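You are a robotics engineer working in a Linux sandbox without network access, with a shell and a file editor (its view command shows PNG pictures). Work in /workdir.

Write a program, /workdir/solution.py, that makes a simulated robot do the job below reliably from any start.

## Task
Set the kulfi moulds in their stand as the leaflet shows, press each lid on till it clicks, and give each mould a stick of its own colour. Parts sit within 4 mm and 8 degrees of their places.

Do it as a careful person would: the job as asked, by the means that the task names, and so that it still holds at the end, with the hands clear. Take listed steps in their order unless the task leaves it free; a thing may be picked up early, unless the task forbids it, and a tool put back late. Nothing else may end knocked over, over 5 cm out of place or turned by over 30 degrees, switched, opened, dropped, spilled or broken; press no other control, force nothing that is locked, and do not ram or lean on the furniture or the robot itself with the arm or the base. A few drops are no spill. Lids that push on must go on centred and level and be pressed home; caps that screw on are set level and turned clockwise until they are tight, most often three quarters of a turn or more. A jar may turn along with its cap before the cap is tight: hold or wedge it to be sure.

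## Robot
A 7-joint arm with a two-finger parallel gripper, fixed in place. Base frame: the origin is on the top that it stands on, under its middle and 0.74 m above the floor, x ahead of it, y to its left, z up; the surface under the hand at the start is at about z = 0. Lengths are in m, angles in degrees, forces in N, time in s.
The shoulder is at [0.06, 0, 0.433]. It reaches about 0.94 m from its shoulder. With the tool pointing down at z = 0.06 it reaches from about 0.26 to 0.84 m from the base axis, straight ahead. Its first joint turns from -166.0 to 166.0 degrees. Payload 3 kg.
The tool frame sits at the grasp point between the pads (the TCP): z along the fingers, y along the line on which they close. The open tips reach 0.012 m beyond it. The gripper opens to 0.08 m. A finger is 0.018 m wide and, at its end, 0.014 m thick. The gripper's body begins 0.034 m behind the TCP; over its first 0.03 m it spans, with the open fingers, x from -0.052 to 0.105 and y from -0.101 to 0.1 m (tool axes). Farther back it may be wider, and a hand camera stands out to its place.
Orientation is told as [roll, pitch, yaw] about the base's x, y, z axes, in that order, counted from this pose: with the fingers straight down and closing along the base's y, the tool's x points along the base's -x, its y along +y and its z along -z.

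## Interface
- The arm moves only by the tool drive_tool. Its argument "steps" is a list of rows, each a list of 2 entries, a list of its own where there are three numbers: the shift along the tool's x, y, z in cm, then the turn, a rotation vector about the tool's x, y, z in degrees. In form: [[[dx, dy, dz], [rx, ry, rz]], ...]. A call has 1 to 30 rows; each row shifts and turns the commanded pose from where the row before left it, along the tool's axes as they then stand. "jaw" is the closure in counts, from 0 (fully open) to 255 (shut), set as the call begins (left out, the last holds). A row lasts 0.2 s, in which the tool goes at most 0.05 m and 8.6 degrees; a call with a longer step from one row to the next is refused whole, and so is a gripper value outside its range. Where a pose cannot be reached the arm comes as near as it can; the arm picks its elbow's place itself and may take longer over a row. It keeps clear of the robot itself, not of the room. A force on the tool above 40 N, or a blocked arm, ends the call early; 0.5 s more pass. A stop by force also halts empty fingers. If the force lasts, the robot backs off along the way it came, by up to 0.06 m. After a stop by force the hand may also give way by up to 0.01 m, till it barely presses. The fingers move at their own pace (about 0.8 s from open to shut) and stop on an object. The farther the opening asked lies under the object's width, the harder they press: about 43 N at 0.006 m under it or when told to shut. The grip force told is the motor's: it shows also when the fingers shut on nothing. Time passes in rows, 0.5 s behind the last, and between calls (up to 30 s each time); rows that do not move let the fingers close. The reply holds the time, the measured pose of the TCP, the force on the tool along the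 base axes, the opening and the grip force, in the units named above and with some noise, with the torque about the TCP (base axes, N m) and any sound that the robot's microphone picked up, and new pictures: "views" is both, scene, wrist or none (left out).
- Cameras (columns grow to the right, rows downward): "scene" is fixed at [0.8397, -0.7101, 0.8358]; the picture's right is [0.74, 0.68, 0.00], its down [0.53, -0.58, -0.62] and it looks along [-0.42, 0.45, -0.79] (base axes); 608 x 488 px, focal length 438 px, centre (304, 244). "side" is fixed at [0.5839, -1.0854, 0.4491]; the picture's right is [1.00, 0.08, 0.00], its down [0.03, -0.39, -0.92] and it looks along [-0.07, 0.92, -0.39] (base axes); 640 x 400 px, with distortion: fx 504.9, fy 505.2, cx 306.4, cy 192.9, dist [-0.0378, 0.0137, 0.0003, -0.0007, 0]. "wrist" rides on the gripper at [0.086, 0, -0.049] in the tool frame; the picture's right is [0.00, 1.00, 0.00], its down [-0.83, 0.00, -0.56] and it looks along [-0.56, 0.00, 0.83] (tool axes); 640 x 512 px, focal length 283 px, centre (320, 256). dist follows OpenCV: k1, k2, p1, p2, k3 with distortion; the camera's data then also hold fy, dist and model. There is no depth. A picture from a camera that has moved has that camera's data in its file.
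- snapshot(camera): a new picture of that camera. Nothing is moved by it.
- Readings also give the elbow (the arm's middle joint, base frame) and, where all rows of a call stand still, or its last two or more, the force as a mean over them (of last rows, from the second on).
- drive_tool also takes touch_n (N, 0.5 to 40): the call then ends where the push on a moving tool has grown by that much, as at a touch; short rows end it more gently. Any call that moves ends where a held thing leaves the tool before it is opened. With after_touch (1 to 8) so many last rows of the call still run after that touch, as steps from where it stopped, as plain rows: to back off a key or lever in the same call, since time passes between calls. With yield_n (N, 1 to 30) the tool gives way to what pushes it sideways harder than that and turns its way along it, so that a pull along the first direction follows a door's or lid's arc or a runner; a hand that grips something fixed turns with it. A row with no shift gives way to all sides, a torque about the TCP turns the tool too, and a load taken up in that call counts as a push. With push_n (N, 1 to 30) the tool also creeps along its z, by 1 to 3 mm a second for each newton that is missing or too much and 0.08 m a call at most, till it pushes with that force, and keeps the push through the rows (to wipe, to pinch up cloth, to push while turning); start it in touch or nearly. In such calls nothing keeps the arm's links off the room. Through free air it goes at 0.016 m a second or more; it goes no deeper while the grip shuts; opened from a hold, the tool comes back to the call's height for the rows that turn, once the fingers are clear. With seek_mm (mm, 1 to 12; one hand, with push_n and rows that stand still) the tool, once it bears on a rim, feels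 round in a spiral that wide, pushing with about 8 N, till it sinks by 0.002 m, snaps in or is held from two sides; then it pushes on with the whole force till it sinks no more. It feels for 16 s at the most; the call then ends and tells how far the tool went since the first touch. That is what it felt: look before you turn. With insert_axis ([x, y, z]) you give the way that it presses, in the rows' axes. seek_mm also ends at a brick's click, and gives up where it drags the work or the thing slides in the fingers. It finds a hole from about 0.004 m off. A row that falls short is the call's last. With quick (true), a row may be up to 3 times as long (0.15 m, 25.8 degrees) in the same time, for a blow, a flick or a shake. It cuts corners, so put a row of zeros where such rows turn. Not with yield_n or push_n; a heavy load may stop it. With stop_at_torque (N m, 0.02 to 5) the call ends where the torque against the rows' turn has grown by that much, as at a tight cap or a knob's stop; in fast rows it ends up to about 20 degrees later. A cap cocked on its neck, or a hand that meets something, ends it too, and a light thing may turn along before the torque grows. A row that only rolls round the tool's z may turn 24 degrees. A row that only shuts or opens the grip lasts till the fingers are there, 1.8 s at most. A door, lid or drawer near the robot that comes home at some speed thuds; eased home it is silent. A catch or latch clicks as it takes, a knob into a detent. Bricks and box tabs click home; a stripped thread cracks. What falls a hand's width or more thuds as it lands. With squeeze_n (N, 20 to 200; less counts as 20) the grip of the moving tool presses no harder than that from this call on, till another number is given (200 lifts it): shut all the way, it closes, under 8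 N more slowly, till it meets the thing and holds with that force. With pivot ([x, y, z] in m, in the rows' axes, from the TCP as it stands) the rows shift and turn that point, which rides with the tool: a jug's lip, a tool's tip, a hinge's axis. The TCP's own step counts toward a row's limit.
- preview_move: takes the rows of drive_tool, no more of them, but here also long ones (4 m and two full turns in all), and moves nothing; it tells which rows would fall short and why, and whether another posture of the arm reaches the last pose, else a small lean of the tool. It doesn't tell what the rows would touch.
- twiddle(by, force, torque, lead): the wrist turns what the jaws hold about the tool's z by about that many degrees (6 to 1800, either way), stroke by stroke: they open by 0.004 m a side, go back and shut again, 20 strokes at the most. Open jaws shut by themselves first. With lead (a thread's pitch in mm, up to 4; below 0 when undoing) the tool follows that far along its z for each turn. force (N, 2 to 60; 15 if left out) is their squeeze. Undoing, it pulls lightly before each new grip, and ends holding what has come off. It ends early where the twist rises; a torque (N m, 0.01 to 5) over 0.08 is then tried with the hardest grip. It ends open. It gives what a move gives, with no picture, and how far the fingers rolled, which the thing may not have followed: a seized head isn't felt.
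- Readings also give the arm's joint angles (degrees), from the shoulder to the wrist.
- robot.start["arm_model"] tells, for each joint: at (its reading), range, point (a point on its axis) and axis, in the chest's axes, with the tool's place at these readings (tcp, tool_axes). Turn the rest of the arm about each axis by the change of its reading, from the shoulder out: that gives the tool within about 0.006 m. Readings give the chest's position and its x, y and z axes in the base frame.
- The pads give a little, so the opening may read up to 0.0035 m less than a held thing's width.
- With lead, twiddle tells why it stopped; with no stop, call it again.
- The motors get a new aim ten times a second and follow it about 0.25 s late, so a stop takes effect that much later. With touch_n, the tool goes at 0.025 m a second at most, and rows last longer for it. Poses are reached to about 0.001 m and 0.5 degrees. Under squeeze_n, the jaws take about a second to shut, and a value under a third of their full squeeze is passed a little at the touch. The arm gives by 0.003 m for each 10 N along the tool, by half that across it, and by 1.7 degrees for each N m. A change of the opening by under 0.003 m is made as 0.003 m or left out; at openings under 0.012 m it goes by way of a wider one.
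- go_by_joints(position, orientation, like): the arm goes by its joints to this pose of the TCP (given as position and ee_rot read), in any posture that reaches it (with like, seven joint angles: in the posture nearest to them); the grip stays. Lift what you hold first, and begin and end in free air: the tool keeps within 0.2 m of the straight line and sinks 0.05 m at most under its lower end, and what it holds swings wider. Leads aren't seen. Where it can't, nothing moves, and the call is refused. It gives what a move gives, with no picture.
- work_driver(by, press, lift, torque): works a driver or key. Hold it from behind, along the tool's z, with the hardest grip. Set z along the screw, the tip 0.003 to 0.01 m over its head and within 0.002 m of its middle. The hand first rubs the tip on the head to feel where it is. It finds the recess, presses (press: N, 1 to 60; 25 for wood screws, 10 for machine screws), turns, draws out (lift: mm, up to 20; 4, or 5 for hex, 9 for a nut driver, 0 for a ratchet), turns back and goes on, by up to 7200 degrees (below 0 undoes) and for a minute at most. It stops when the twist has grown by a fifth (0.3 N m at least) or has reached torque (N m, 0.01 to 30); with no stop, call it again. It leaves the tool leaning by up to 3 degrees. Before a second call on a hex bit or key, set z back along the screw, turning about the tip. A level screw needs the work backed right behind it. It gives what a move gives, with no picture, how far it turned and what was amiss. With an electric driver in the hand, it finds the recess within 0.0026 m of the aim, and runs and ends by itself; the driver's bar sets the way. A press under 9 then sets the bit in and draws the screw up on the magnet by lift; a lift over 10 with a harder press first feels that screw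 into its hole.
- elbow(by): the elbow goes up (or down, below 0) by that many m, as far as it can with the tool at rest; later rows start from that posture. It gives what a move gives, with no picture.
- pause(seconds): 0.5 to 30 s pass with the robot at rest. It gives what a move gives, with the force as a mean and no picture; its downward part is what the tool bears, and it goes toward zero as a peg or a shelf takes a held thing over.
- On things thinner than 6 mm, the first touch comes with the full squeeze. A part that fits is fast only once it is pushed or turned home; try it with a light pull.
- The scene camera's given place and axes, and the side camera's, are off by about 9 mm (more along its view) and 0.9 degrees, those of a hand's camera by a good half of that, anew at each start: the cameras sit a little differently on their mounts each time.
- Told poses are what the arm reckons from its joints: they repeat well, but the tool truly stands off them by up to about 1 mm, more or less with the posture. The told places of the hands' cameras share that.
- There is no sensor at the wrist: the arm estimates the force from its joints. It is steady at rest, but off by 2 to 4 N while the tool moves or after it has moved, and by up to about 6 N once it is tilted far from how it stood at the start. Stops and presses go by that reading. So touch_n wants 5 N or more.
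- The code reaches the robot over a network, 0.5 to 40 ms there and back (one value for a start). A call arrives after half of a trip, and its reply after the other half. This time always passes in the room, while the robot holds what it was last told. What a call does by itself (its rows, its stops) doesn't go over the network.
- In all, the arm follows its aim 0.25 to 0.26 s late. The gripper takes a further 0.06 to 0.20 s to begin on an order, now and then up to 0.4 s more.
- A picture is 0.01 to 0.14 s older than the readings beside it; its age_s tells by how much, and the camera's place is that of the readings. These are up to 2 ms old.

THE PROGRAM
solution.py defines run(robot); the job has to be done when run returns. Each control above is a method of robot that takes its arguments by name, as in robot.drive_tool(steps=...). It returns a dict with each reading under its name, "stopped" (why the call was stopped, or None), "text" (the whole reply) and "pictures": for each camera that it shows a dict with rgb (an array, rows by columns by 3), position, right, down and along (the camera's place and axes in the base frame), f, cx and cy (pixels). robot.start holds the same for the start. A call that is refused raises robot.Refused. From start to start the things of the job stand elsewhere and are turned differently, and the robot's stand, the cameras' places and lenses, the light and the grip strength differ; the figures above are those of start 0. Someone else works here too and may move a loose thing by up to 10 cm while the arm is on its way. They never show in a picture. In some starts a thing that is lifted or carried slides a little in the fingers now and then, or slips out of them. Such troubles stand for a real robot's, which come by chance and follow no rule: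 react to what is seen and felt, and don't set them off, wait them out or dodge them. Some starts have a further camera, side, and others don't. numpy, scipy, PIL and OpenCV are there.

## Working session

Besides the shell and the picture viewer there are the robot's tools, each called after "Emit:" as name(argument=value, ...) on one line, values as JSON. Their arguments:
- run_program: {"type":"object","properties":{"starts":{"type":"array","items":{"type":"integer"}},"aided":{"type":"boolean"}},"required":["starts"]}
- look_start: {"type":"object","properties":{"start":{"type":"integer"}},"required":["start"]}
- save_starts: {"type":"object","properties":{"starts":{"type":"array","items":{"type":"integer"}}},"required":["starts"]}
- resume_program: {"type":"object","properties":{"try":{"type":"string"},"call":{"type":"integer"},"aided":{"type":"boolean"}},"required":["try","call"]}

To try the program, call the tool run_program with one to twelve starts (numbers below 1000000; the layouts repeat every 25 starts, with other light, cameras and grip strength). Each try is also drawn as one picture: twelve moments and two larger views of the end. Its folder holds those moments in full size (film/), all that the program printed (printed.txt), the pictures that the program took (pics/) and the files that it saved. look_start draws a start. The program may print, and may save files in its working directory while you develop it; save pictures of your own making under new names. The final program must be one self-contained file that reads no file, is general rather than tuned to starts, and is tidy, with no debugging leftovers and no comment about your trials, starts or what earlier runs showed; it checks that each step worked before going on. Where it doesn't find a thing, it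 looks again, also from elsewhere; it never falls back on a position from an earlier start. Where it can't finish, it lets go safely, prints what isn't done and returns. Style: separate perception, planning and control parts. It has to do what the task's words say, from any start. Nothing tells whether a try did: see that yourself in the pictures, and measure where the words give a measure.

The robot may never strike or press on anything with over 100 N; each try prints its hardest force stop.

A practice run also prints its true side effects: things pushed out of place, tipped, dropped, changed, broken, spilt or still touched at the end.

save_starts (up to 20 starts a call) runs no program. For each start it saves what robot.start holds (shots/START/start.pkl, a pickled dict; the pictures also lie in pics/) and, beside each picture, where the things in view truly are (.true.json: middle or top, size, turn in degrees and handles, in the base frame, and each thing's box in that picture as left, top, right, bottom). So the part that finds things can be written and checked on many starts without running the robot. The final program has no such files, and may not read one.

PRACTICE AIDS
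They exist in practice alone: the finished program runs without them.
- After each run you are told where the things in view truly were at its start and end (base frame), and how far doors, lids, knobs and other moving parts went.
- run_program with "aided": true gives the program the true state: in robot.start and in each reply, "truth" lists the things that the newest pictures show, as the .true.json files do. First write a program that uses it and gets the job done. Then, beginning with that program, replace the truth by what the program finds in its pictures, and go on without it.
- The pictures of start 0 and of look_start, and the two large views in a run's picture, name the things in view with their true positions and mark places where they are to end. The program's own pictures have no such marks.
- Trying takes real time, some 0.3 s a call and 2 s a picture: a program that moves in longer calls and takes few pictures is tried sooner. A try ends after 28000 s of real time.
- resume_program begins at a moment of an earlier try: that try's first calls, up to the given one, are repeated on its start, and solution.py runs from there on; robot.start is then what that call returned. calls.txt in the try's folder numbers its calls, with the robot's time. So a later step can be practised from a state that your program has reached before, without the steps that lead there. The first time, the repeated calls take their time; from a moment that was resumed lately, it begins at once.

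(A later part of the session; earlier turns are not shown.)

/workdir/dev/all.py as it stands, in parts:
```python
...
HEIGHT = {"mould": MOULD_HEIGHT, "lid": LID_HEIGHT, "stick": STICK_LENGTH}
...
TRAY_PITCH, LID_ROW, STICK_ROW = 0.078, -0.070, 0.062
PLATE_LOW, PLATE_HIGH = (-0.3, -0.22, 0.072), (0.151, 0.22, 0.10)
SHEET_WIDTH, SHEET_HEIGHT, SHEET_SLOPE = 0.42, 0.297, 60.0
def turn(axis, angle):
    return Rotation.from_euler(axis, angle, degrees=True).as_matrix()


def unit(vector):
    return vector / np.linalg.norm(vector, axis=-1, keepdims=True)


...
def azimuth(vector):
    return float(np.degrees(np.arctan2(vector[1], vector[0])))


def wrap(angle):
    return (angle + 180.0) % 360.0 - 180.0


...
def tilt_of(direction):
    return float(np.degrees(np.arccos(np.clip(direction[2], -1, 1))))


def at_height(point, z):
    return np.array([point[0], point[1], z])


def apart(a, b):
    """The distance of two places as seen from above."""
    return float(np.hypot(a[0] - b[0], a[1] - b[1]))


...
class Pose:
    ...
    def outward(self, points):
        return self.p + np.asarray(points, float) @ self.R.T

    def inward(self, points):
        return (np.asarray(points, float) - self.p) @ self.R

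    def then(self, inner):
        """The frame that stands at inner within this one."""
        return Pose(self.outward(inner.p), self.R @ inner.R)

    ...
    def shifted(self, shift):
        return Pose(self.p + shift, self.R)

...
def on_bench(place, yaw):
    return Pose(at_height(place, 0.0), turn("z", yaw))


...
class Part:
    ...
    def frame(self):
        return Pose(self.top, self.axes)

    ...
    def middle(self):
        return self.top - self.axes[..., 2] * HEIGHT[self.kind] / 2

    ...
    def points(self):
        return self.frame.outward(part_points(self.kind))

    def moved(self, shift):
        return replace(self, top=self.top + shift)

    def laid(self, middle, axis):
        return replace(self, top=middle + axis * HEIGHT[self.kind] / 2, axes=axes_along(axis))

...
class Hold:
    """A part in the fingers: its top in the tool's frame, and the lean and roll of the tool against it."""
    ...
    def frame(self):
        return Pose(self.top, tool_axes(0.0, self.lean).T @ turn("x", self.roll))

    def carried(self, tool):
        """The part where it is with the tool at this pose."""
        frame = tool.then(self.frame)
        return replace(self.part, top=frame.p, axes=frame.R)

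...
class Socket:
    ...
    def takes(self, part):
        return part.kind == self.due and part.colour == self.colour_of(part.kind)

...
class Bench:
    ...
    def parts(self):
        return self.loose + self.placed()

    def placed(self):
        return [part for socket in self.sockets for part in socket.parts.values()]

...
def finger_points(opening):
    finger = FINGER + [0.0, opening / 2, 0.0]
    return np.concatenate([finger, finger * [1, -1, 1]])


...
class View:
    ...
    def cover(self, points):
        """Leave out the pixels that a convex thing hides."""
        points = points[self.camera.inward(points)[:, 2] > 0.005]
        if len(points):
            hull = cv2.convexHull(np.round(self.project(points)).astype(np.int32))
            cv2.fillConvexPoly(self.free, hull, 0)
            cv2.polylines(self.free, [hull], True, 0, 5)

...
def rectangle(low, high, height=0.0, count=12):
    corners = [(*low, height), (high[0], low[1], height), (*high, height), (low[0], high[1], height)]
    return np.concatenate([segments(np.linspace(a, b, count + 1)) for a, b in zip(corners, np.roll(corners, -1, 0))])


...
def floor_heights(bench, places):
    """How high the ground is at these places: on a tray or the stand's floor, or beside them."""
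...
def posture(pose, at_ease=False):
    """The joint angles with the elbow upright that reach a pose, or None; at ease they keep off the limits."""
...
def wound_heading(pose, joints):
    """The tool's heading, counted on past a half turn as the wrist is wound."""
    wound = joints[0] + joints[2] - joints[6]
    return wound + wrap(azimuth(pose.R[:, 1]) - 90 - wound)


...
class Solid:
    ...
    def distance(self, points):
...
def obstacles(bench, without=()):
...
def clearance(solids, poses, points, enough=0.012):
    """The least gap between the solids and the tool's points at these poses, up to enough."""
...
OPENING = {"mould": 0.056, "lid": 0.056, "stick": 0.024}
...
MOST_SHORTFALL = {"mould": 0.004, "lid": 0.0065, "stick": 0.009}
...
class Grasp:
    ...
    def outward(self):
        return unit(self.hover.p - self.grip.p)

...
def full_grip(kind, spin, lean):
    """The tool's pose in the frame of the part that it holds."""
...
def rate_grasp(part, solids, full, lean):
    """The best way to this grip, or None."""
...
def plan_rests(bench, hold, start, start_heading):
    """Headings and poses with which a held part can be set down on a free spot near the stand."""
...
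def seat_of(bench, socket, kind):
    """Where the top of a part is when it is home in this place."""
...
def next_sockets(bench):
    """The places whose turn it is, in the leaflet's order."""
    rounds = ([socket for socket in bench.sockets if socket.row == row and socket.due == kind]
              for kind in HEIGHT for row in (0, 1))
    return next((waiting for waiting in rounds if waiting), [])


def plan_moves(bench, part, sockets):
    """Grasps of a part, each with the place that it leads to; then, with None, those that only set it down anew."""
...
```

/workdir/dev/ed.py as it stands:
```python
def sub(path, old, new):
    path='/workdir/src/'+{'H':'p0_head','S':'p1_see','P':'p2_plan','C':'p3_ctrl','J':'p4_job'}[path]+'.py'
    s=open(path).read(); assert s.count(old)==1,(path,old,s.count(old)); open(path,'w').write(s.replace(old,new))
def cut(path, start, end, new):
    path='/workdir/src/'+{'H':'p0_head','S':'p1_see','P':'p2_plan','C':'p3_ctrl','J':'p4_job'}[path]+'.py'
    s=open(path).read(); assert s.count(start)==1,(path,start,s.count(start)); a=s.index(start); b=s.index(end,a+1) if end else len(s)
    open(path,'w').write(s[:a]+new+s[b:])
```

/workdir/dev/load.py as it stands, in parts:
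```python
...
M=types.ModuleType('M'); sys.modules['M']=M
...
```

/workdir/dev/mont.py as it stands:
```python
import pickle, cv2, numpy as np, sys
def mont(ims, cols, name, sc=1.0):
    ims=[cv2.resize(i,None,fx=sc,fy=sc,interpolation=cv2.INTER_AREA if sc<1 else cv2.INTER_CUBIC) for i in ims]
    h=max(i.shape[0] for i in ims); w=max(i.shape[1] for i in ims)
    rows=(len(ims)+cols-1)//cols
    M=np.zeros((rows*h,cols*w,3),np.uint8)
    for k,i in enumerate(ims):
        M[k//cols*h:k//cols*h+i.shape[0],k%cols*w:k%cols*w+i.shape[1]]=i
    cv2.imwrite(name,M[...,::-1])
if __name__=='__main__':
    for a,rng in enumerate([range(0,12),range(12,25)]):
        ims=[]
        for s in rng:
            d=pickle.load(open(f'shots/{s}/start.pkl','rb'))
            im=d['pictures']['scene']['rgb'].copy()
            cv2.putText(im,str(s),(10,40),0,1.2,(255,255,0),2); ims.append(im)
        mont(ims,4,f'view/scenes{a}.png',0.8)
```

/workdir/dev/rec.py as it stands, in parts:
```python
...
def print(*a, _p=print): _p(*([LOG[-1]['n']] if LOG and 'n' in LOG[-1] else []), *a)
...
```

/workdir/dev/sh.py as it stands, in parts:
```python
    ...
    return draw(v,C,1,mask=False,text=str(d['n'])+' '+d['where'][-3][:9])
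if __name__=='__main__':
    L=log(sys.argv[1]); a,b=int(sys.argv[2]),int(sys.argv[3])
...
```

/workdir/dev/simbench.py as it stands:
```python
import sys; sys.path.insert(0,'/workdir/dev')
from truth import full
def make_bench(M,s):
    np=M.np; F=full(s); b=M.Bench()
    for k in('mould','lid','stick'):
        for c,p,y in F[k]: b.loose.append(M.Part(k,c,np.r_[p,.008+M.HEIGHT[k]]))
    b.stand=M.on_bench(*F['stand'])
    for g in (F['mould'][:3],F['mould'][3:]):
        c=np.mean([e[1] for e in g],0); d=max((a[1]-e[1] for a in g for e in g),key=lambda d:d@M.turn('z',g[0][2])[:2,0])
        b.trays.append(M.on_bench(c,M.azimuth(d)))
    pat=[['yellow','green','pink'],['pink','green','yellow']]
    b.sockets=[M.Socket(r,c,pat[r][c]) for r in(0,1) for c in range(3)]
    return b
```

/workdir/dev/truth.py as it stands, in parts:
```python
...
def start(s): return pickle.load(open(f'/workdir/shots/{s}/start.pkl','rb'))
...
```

View /workdir/view/a.png

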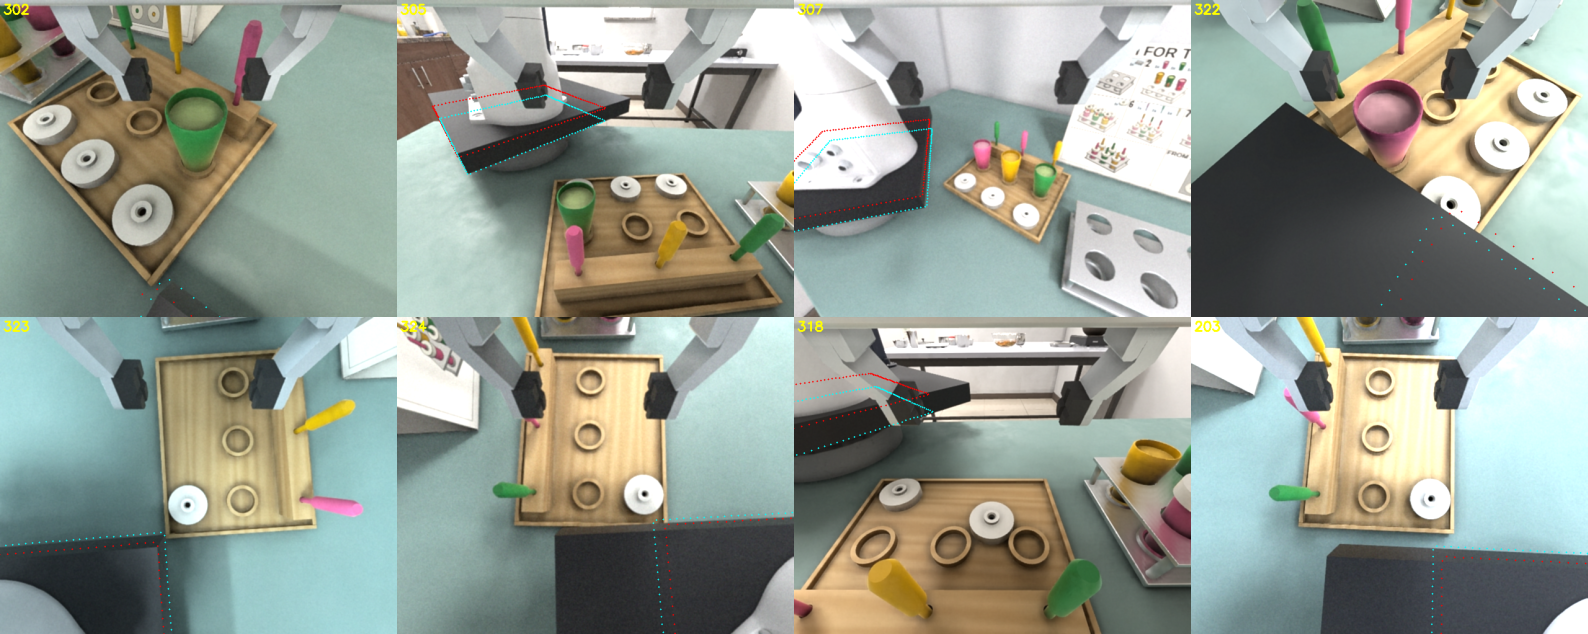

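```bash
cd /workdir/dev; python - <<'E'
from load import *
ims=[]
for s in range(25):
    S=pickle.load(open(f'/workdir/shots/{s}/start.pkl','rb')); p=S['pictures']['scene']
    R=np.array([p['right'],p['down'],p['along']]).T; pr=lambda P:(lambda l:l[:,:2]/l[:,2:]*p['f']+[p['cx'],p['cy']])((P-p['position'])@R)
    im=np.clip(p['rgb']*1.6,0,255).astype(np.uint8); im=cv2.copyMakeBorder(im,200,200,200,200,cv2.BORDER_CONSTANT)
    for q in pr(M.rectangle((-.1,-.133),(.151,.22),.1,20).mean(1)): cv2.circle(im,tuple(map(int,q+200)),1,(255,0,0),-1)
    c=(pr(np.array([[.08,.04,.1]]))[0]+200).astype(int); ims.append(np.ascontiguousarray(im[c[1]-70:c[1]+70,c[0]-100:c[0]+100]))
mont(ims,5,'/workdir/view/a.png',1.2)
E
```

```text
(no output)
```

View /workdir/view/a.png

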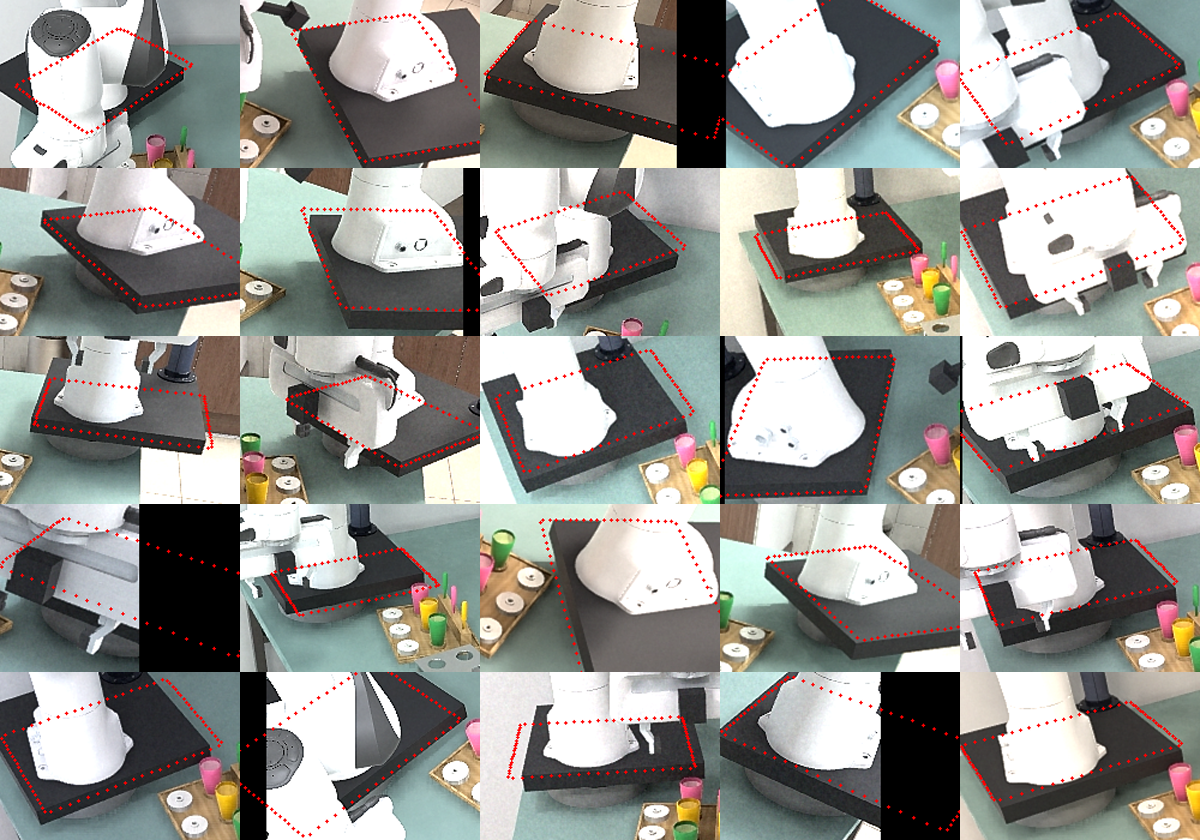

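```bash
cd /workdir/dev; python - <<'E'
from ed import *
sub('H','(-0.3, -0.22, 0.072)','(-0.3, -0.135, 0.072)')
E
cat > cover.py <<'E'
# planner coverage for dropped parts: cover.py KIND POSE N [seed]
from load import *
from simbench import make_bench
from dataclasses import replace
def state(s,kind,rng):
    b=make_bench(M,s); b.leaflet=M.on_bench(b.stand.outward([0,.22,0]),b.stand.yaw)
    n=list(M.HEIGHT).index(kind)*6+int(rng.integers(6))
    for i in range(n+1):
        w=M.next_sockets(b)
        p,so=next((p,so) for p in sorted(b.loose,key=lambda p:abs(M.apart(p.top,M.SHOULDER)-.52)) for so in w if so.takes(p))
        b.loose.remove(p)
        if i==n: return b,p,so
        p.top=M.seat_of(b,so,p.kind); so.parts[p.kind]=p
def lay(b,p,xy,az,pose):
    ax={'up':M.UP,'flip':-M.UP+[1e-6,0,0]}.get(pose)
    if ax is None:
        el={'mould':5.4,'stick':4.4,'lid':0}[p.kind]; ax=M.turn('z',az)@M.turn('y',-el)@[1,0,0]
    q=p.laid(M.at_height(xy,0),M.unit(ax)); z=M.floor_heights(b,q.middle[None])[0]
    return q.moved((z-q.points[:,2].min()+(.004 if pose=='flip' and p.kind=='lid' else 0))*M.UP)
def dense(q): return np.concatenate([q.points,np.linspace(q.top,q.top-q.axes[:,2]*M.HEIGHT[q.kind],30)])
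def sample(s,kind,pose,rng):
    b,p,so=state(s,kind,rng); sol=M.obstacles(b)
    while True:
        t=rng.random()**2; xy=p.top*(1-t)+b.stand.p*t+rng.normal(size=3)*.05
        q=lay(b,p,xy,rng.uniform(0,360),pose)
        if M.clearance(sol,[M.ORIGIN],dense(q))>-.0016: return b,q
def settle(b,q):
    if q.tilt<(12 if q.kind=='mould' else 70) and q.kind!='stick': return lay(b,q,q.middle,0,'up')
    if q.tilt>(160 if q.kind=='mould' else 100) and q.kind!='stick': return lay(b,q,q.middle,0,'flip')
    return lay(b,q,q.middle,M.azimuth(q.axes[:,2]),'lie')
def solve(b,q):
    trace=[]
    for k in range(4):
        b.loose.append(q); so=[s for s in M.next_sockets(b) if s.takes(q)]
        g,so=next(M.plan_moves(b,q,so),(None,None)); b.loose.remove(q)
        if g is None: return trace+['NONE']
        if so: return trace+['direct%d'%g.lean]
        h=M.Hold(q,g.grip.inward(q.top),g.lean,getattr(g,'roll',0.))
        _,_,rest=next(M.plan_rests(b,h,g.entry,M.wound_heading(g.entry,M.posture(g.entry))))
        q=settle(b,h.carried(rest)); trace.append('down%d>%.0f'%(g.lean,q.tilt))
    return trace+['LOOP']
if __name__=='__main__':
    kind,pose,N=sys.argv[1],sys.argv[2],int(sys.argv[3]); seed=int(sys.argv[4]) if len(sys.argv)>4 else 0
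    from collections import Counter
    C=Counter(); T=[]
    for i in range(seed,seed+N):
        rng=np.random.default_rng(i); b,q=sample(i%25,kind,pose,rng); t=time.time(); tr=solve(b,q); T.append(time.time()-t)
        C[(len(tr),tr[-1][:4])]+=1
        if tr[-1][0]!='d' or len(tr)>2:
            near=min(b.trays,key=lambda t:M.apart(t.p,q.middle))
            print(i,tr,'r%.2f'%M.apart(q.middle,M.SHOULDER),'dir%.0f'%M.wrap(M.azimuth(q.axes[:,2])-M.azimuth(q.middle-M.SHOULDER)),'tray',near.inward(q.middle)[:2].round(3),'%.0f'%M.wrap(M.azimuth(q.axes[:,2])-near.yaw),'stand',b.stand.inward(q.middle)[:2].round(2),'%.0fs'%T[-1],flush=True)
    print(kind,pose,dict(C),'time mean %.1f max %.1f'%(np.mean(T),max(T)))
E
(python cover.py mould lie 60 > /tmp/c1.txt 2>&1 &  python cover.py stick lie 60 > /tmp/c2.txt 2>&1; wait); cat /tmp/c1.txt /tmp/c2.txt
```

```text
1 ['NONE'] r0.35 dir175 tray [-0.053  0.015] -39 stand [0.2  0.06] 2s
2 ['NONE'] r0.90 dir121 tray [-0.149 -0.017] -73 stand [-0.4   0.03] 0s
3 ['NONE'] r0.24 dir-147 tray [-0.19   0.051] -61 stand [-0.44  0.09] 2s
4 ['NONE'] r0.48 dir-68 tray [0.19  0.102] -35 stand [-0.06  0.11] 3s
5 ['NONE'] r0.25 dir163 tray [0.037 0.001] -74 stand [ 0.31 -0.01] 2s
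6 ['NONE'] r0.32 dir152 tray [-0.028  0.001] -66 stand [0.24 0.06] 2s
7 ['NONE'] r0.81 dir-98 tray [0.047 0.008] -72 stand [ 0.32 -0.01] 1s
8 ['NONE'] r0.22 dir-11 tray [-0.153  0.014] 68 stand [-0.41  0.03] 3s
9 ['NONE'] r0.59 dir-63 tray [-0.235  0.109] -32 stand [0.03 0.12] 3s
10 ['NONE'] r0.23 dir163 tray [0.162 0.019] -91 stand [0.43 0.08] 2s
11 ['NONE'] r0.79 dir20 tray [0.022 0.122] 174 stand [-0.21  0.17] 1s
12 ['NONE'] r0.23 dir-39 tray [-0.023 -0.034] 9 stand [-0.29  0.  ] 3s
13 ['NONE'] r0.81 dir-20 tray [-0.026  0.126] 12 stand [0.28 0.14] 1s
14 ['NONE'] r0.57 dir-167 tray [-0.16  -0.167] -154 stand [ 0.11 -0.09] 2s
15 ['NONE'] r0.74 dir20 tray [-0.001 -0.027] 177 stand [-0.26 -0.  ] 2s
16 ['NONE'] r0.28 dir57 tray [ 0.048 -0.014] 100 stand [-0.22  0.03] 3s
17 ['NONE'] r0.16 dir91 tray [-0.054 -0.153] -107 stand [ 0.23 -0.11] 2s
18 ['NONE'] r1.00 dir34 tray [-0.215  0.049] -162 stand [-0.48  0.05] 0s
21 ['NONE'] r0.64 dir-92 tray [-0.159  0.063] -68 stand [0.13 0.06] 3s
22 ['NONE'] r0.46 dir-148 tray [0.13  0.147] -99 stand [-0.11  0.1 ] 2s
23 ['NONE'] r0.66 dir-22 tray [0.171 0.081] 119 stand [-0.1   0.15] 2s
25 ['NONE'] r0.52 dir-15 tray [0.259 0.019] -0 stand [0.   0.09] 3s
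27 ['NONE'] r0.46 dir-35 tray [-0.153  0.043] 114 stand [0.13 0.04] 3s
28 ['NONE'] r0.22 dir124 tray [ 0.012 -0.157] 133 stand [-0.25 -0.13] 3s
30 ['NONE'] r0.74 dir-5 tray [0.056 0.135] 150 stand [-0.18  0.13] 1s
31 ['NONE'] r0.79 dir80 tray [-0.035 -0.008] -115 stand [-0.28  0.05] 1s
32 ['NONE'] r0.92 dir59 tray [0.143 0.05 ] 85 stand [ 0.43 -0.01] 0s
33 ['NONE'] r0.79 dir-91 tray [ 0.029 -0.007] -89 stand [0.31 0.02] 2s
34 ['NONE'] r0.34 dir37 tray [ 0.047 -0.008] 72 stand [-0.2   0.01] 3s
36 ['NONE'] r0.30 dir-66 tray [-0.045 -0.017] 67 stand [ 0.23 -0.06] 3s
38 ['NONE'] r0.49 dir-41 tray [0.18  0.151] -4 stand [-0.1   0.13] 3s
39 ['NONE'] r0.93 dir-93 tray [ 0.168 -0.019] -77 stand [0.44 0.04] 0s
40 ['NONE'] r0.73 dir-86 tray [0.03  0.001] 68 stand [-0.23  0.03] 2s
41 ['NONE'] r0.45 dir-78 tray [0.163 0.101] -34 stand [-0.09  0.11] 3s
42 ['NONE'] r0.53 dir-69 tray [ 0.151 -0.067] 93 stand [-0.12 -0.  ] 3s
43 ['NONE'] r0.74 dir84 tray [ 0.036 -0.016] -113 stand [-0.22  0.01] 2s
44 ['NONE'] r0.22 dir-180 tray [-0.161  0.033] -97 stand [-0.43 -0.02] 2s
46 ['NONE'] r0.31 dir-131 tray [ 0.034 -0.007] -94 stand [-0.22  0.04] 2s
47 ['NONE'] r0.46 dir105 tray [ 0.265 -0.042] 125 stand [-0.02 -0.11] 2s
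48 ['NONE'] r0.56 dir45 tray [0.263 0.036] -177 stand [-0.    0.12] 3s
49 ['NONE'] r0.60 dir92 tray [-0.145 -0.074] 106 stand [ 0.14 -0.06] 2s
50 ['NONE'] r0.14 dir-142 tray [-0.153 -0.009] -95 stand [-0.41  0.04] 3s
52 ['NONE'] r0.47 dir-164 tray [-0.229 -0.155] 11 stand [-0.   -0.13] 2s
57 ['NONE'] r0.55 dir-99 tray [-0.255 -0.003] -61 stand [0.05 0.11] 3s
58 ['NONE'] r0.42 dir129 tray [0.088 0.115] 177 stand [-0.17  0.12] 2s
59 ['NONE'] r0.29 dir25 tray [-0.03  -0.003] 70 stand [-0.28  0.02] 3s
mould lie {(1, 'dire'): 10, (1, 'NONE'): 46, (2, 'dire'): 4} time mean 1.8 max 3.2
0 ['NONE'] r0.79 dir-33 tray [0.009 0.031] -16 stand [0.28 0.05] 0s
1 ['NONE'] r0.25 dir-58 tray [ 0.041 -0.032] 84 stand [0.29 0.01] 2s
2 ['NONE'] r0.86 dir-69 tray [-0.029  0.179] 82 stand [-0.26  0.21] 0s
3 ['NONE'] r0.77 dir-22 tray [-0.032  0.107] -3 stand [0.26 0.09] 0s
5 ['NONE'] r0.83 dir68 tray [-0.043  0.153] -135 stand [-0.28  0.15] 0s
6 ['NONE'] r0.51 dir49 tray [-0.23   0.034] -158 stand [0.04 0.1 ] 2s
7 ['NONE'] r0.93 dir142 tray [0.131 0.109] 171 stand [0.44 0.05] 0s
8 ['NONE'] r0.70 dir40 tray [-0.089  0.146] 56 stand [0.16 0.14] 0s
9 ['NONE'] r0.63 dir-58 tray [-0.176  0.089] -31 stand [0.09 0.11] 2s
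10 ['NONE'] r0.80 dir72 tray [-0.033  0.005] -128 stand [-0.3   0.01] 0s
12 ['NONE'] r0.30 dir-44 tray [0.011 0.026] 8 stand [-0.25  0.06] 2s
13 ['NONE'] r0.82 dir-120 tray [-0.041  0.152] -86 stand [0.27 0.16] 1s
14 ['NONE'] r0.33 dir145 tray [ 0.112 -0.047] 171 stand [-0.16 -0.03] 0s
15 ['NONE'] r0.76 dir-19 tray [-0.02 -0.02] 138 stand [-0.27  0.  ] 0s
16 ['NONE'] r0.75 dir53 tray [-0.054  0.169] 84 stand [0.22 0.19] 0s
17 ['NONE'] r0.28 dir-177 tray [0.137 0.075] -94 stand [0.38 0.15] 0s
18 ['NONE'] r0.78 dir19 tray [0.005 0.022] -180 stand [-0.26  0.04] 0s
19 ['NONE'] r0.64 dir-176 tray [-0.113 -0.028] -173 stand [ 0.17 -0.01] 1s
21 ['NONE'] r0.38 dir-63 tray [0.007 0.11 ] -8 stand [-0.24  0.16] 2s
22 ['NONE'] r0.75 dir-28 tray [-0.026  0.131] -13 stand [0.22 0.09] 0s
23 ['NONE'] r0.50 dir-6 tray [-0.157  0.142] 128 stand [0.13 0.16] 2s
24 ['NONE'] r0.19 dir-138 tray [-0.036 -0.075] -98 stand [-0.3  -0.08] 1s
25 ['NONE'] r0.83 dir108 tray [ 0.07  -0.031] 120 stand [ 0.34 -0.03] 0s
26 ['NONE'] r0.91 dir-76 tray [-0.147  0.07 ] 91 stand [-0.4   0.11] 0s
28 ['NONE'] r0.40 dir-13 tray [-0.05   0.177] 54 stand [-0.29  0.2 ] 2s
29 ['NONE'] r0.98 dir-23 tray [0.178 0.108] 8 stand [ 0.49 -0.05] 0s
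30 ['NONE'] r0.51 dir45 tray [-0.202  0.129] -177 stand [0.06 0.09] 2s
31 ['NONE'] r0.71 dir-6 tray [0.094 0.118] 147 stand [-0.15  0.17] 0s
32 ['NONE'] r0.89 dir162 tray [0.074 0.123] -166 stand [0.4  0.09] 0s
33 ['NONE'] r0.87 dir-85 tray [0.08  0.155] -72 stand [0.33 0.19] 0s
34 ['NONE'] r0.46 dir-70 tray [0.118 0.099] -28 stand [-0.13  0.12] 2s
35 ['NONE'] r0.47 dir105 tray [-0.148  0.076] -112 stand [0.12 0.15] 1s
36 ['NONE'] r0.21 dir-155 tray [ 0.083 -0.036] -45 stand [ 0.36 -0.06] 1s
37 ['NONE'] r0.42 dir-93 tray [0.07  0.134] -39 stand [-0.17  0.15] 2s
39 ['NONE'] r0.95 dir-97 tray [0.169 0.042] -77 stand [0.45 0.1 ] 0s
40 ['NONE'] r0.73 dir36 tray [ 0.007 -0.033] -167 stand [-0.25 -0.01] 0s
41 ['NONE'] r0.59 dir-71 tray [-0.193  0.085] -40 stand [0.07 0.12] 2s
42 ['NONE'] r0.59 dir139 tray [0.14  0.056] -71 stand [-0.14  0.12] 1s
43 ['NONE'] r0.74 dir10 tray [0.085 0.123] 162 stand [-0.19  0.15] 0s
44 ['NONE'] r0.41 dir34 tray [0.157 0.03 ] 65 stand [-0.12  0.03] 2s
45 ['NONE'] r0.76 dir65 tray [ 0.028 -0.037] 80 stand [ 0.28 -0.03] 0s
46 ['NONE'] r0.44 dir132 tray [0.092 0.114] 178 stand [-0.16  0.16] 1s
47 ['NONE'] r0.43 dir-58 tray [0.103 0.134] -7 stand [-0.14  0.09] 2s
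48 ['NONE'] r0.43 dir62 tray [-0.084  0.109] -168 stand [0.2  0.12] 2s
50 ['NONE'] r0.35 dir-40 tray [0.017 0.112] -0 stand [-0.24  0.17] 2s
52 ['NONE'] r0.87 dir48 tray [-0.07   0.132] -157 stand [-0.3   0.17] 0s
53 ['NONE'] r0.79 dir7 tray [-0.067  0.233] 35 stand [0.22 0.21] 0s
54 ['NONE'] r0.46 dir120 tray [0.139 0.127] 160 stand [-0.11  0.14] 1s
56 ['NONE'] r0.36 dir-24 tray [-0.087 -0.026] 127 stand [0.18 0.03] 2s
57 ['NONE'] r0.42 dir-110 tray [0.135 0.078] -76 stand [-0.1   0.16] 1s
58 ['NONE'] r0.52 dir-33 tray [0.24  0.078] -1 stand [-0.01  0.08] 2s
59 ['NONE'] r0.70 dir176 tray [-0.059 -0.036] -171 stand [ 0.2  -0.02] 1s
stick lie {(1, 'NONE'): 52, (1, 'dire'): 8} time mean 0.9 max 2.3
```

```bash
cd /workdir/dev; cat > why.py <<'E'
from cover import *
from collections import Counter
def reason(part,solids,full):
    kind, fingers = part.kind, M.finger_points(M.OPENING[part.kind])
    if M.posture(full) is None: return 'reach'
    upward = M.unit(M.UP - full.R[2, 1] * full.R[:, 1])
    grips = (full.shifted(short * upward) for short in np.arange(0.0, M.MOST_SHORTFALL[kind], 0.0005))
    grip = next((pose for pose in grips if M.clearance(solids, [pose], fingers, 0.001) > M.FINGER_GAP), None)
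    if grip is None: return 'fingers%d'%np.argmin([s.distance(full.outward(fingers)).min() for s in solids])
    if M.clearance(solids,[grip],M.HAND_BODY)<.002: return 'body%d'%np.argmin([s.distance(grip.outward(M.HAND_BODY)).min() for s in solids])
    return 'ok' if M.rate_grasp(part,solids,full,0) else 'way'
kind,pose=sys.argv[1:3]
for i in map(int,sys.argv[3:]):
    b,q=sample(i%25,kind,pose,np.random.default_rng(i)); sol=M.obstacles(b); C=Counter()
    for lean in range(-160,161,4):
        for spin in np.arange(0,360,10)+M.azimuth(q.axes[:,2]):
            full=q.frame.then(M.full_grip(kind,spin,lean))
            if M.tilt_of(-full.R[:,2])<56: C[reason(q,sol,full)]+=1
    print(i,q.top,q.tilt,C.most_common(7))
E
python why.py mould lie 14 52 47 12 15 34 48; python why.py stick lie 1 14 19 44 45 56 58 40
```

```text
14 [0.594  0.0293 0.0207] 84.59999999983934 [('fingers3', 243), ('reach', 217), ('fingers0', 60)]
52 [ 0.4763 -0.116   0.0208] 84.59999999983552 [('reach', 239), ('fingers0', 169), ('body44', 52), ('body45', 33), ('body3', 17), ('ok', 4), ('body0', 4)]
47 [0.5007 0.1203 0.0208] 84.59999999988388 [('fingers3', 260), ('reach', 208), ('fingers0', 52)]
12 [0.2704 0.1566 0.0288] 84.60000000000532 [('reach', 256), ('fingers12', 128), ('fingers25', 75), ('fingers0', 47), ('body39', 12), ('fingers26', 2)]
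15 [ 0.8094 -0.2132  0.0288] 84.60000000000528 [('reach', 367), ('fingers5', 57), ('body37', 48), ('fingers0', 26), ('body10', 8), ('ok', 6), ('body0', 4)]
34 [0.3513 0.2333 0.0288] 84.59999999994697 [('reach', 236), ('fingers10', 117), ('fingers13', 96), ('fingers0', 34), ('body42', 14), ('body40', 9), ('body23', 6)]
48 [ 0.5659 -0.3058  0.0205] 84.6000000000038 [('reach', 210), ('fingers3', 172), ('fingers0', 132), ('body4', 4), ('ok', 2)]
1 [ 0.3366 -0.0181  0.0187] 85.59999999997015 [('reach', 271), ('fingers0', 86), ('fingers14', 64), ('fingers22', 59), ('body25', 10), ('body19', 10), ('ok', 9)]
14 [0.3143 0.1299 0.0187] 85.599999999835 [('reach', 274), ('fingers5', 89), ('fingers0', 73), ('fingers13', 46), ('ok', 17), ('body37', 6), ('body38', 6)]
19 [0.6407 0.1172 0.0187] 85.59999999983586 [('reach', 230), ('fingers0', 73), ('body3', 63), ('ok', 36), ('fingers3', 33), ('body0', 29), ('body44', 13)]
44 [0.4312 0.2594 0.0106] 85.59999999995472 [('fingers3', 247), ('reach', 223), ('fingers0', 50)]
45 [0.8247 0.1875 0.0187] 85.59999999994075 [('reach', 376), ('fingers21', 117), ('fingers0', 20), ('ok', 7)]
56 [0.4554 0.0889 0.0187] 85.60000000000353 [('reach', 224), ('fingers17', 115), ('fingers0', 94), ('fingers20', 69), ('body34', 18)]
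58 [0.5597 0.2508 0.0108] 85.6000000000042 [('fingers3', 248), ('reach', 176), ('fingers0', 96)]
40 [ 0.8126 -0.1931  0.0186] 85.59999999999958 [('reach', 364), ('fingers5', 63), ('fingers0', 43), ('body10', 16), ('body24', 16), ('ok', 12), ('way', 4)]
```

```bash
cd /workdir/dev; python - <<'E'
import glob,pickle,numpy as np
for r in sorted(glob.glob('/workdir/runs/01[2-9]*')):
    try: L=pickle.load(open(r+'/out.pkl','rb'))
    except Exception as e: continue
    for i,d in enumerate(L[:-1]):
        t=d.get('text','')
        if 'left the tool' in t:
            h=d['state'][1]; j=i-1
            while 'position' not in L[j]: j-=1
            k=i
            while k>0 and L[k]['args'].get('jaw')!=255: k-=1
            print(r[-12:],d['n'],d['where'][-3],h and h['part']['kind'],'grip',np.round(L[k]['position'],2),'to',np.round(d['position'],2),'t %.1f'%(d['time_s']-L[k]['time_s']),[l for l in t.split('\n') if 'heard' in l])
print(len(glob.glob('/workdir/runs/01[2-9]*')))
E
```

```text
/013_start17 278 carry_over lid grip [0.67 0.43 0.03] to [0.56 0.29 0.16] t 4.8 ['heard: thud']
015_start100 238 pick lid grip [ 0.64 -0.49  0.03] to [ 0.64 -0.49  0.13] t 2.3 []
015_start106 313 carry_over lid grip [0.25 0.01 0.03] to [0.43 0.21 0.16] t 4.1 []
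015_start118 159 pick mould grip [0.77 0.46 0.08] to [0.77 0.46 0.2 ] t 2.4 []
015_start120 284 pick lid grip [0.24 0.12 0.03] to [0.31 0.17 0.16] t 2.6 ['heard: thud']
017_start203 409 pick stick grip [0.19 0.25 0.1 ] to [0.19 0.25 0.14] t 1.2 []
018_start209 204 pick mould grip [0.88 0.2  0.08] to [0.88 0.2  0.2 ] t 2.6 ['heard: thud']
018_start209 767 pick stick grip [0.22 0.26 0.1 ] to [0.22 0.26 0.15] t 1.3 []
019_start305 433 pick stick grip [ 0.38 -0.03  0.1 ] to [ 0.38 -0.03  0.14] t 1.3 []
42
```

```bash
cd /workdir/dev; cat > dirs.py <<'E'
from cover import *
kind=sys.argv[1]
for s in range(0,25,2):
    b,p,so=state(s,kind,np.random.default_rng(s)); row=[]
    spots=b.stand.outward([(x,y,0) for x in np.arange(-.3,.31,.05) for y in (-.16,)]); spot=min(spots,key=lambda q:abs(M.apart(q,M.SHOULDER)-.52)+M.apart(q,b.stand.p))
    for d in range(-180,180,30):
        q=lay(b,p,spot,M.azimuth(spot-M.SHOULDER)+d,'lie'); b.loose.append(q)
        g,o=next(M.plan_moves(b,q,[s for s in M.next_sockets(b) if s.takes(q)]),(None,None)); b.loose.remove(q)
        row.append('%4d'%g.lean if o else '   .')
    print('%2d r%.2f n%2d'%(s,M.apart(spot,M.SHOULDER),len(b.placed())),*row,flush=True)
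E
(python dirs.py mould > /tmp/c1.txt 2>&1 &  python dirs.py stick > /tmp/c2.txt 2>&1; wait); echo "             -180 -150 -120  -90  -60  -30    0   30   60   90  120  150"; cat /tmp/c1.txt /tmp/c2.txt
```

```text
             -180 -150 -120  -90  -60  -30    0   30   60   90  120  150
 0 r0.51 n 5    .  -60   44   36   36   36   48   60   60    .    .    .
 2 r0.50 n 5    .    .    .    .    .   56   56   36   36   36   48  -60
 4 r0.54 n 4    .  -60   44   36   36   36   40    .    .    .    .    .
 6 r0.53 n 2    .    .    .    .    .   60   40   36   36   36   44    .
 8 r0.50 n 4    .  -60   44   36   36   36   36    .    .    .    .    .
10 r0.53 n 4    .    .    .    .    .   60   40   36   36   36   40   60
12 r0.52 n 3    .  -60   44   36   36   36   40   60    .    .    .    .
14 r0.51 n 0    .  -60   44   36   36   36   36   60    .    .    .    .
16 r0.52 n 3    .  -60   44   36   36   36   40   60    .    .    .    .
18 r0.50 n 5    .    .    .    .    .    .   56   36   36   36   48    .
20 r0.53 n 5    .  -60   40   36   36   36   36    .    .    .    .    .
22 r0.53 n 4    .  -60   44   36   36   36   48    .    .    .    .    .
24 r0.50 n 2    .  -60   48   36   36   36   36   60    .    .    .    .
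 0 r0.51 n17    .  -64   44   44   44   44   40   68    .    .    .    .
 2 r0.50 n17  -68    .    .    .    .    .    .   44   44   44   52  -64
 4 r0.54 n16  -64  -68   40   44   44   44   44    .    .    .    .    .
 6 r0.53 n14  -64    .    .    .    .    .   44   44   44   44   44  -60
 8 r0.50 n16  -68  -64   44   44   44   44   40    .    .    .    .    .
10 r0.53 n16  -64    .    .    .    .    .   44   44   44   44   44  -60
12 r0.52 n15  -64  -60   44   44   44   44   44    .    .    .    .    .
14 r0.51 n12  -68  -64   44   44   44   44   44    .    .    .    .  -68
16 r0.52 n15  -68  -60   44   44   44   44   44    .    .    .    .    .
18 r0.50 n17  -68    .    .    .    .    .  -60   44   44   44   40  -64
20 r0.53 n17  -64  -60   44   44   44   44   44    .    .    .    .    .
22 r0.53 n16  -64  -64   44   44   44   44   52    .    .    .    .  -68
24 r0.50 n14  -68  -64   48   44   44   44   40    .    .    .    .    .
```

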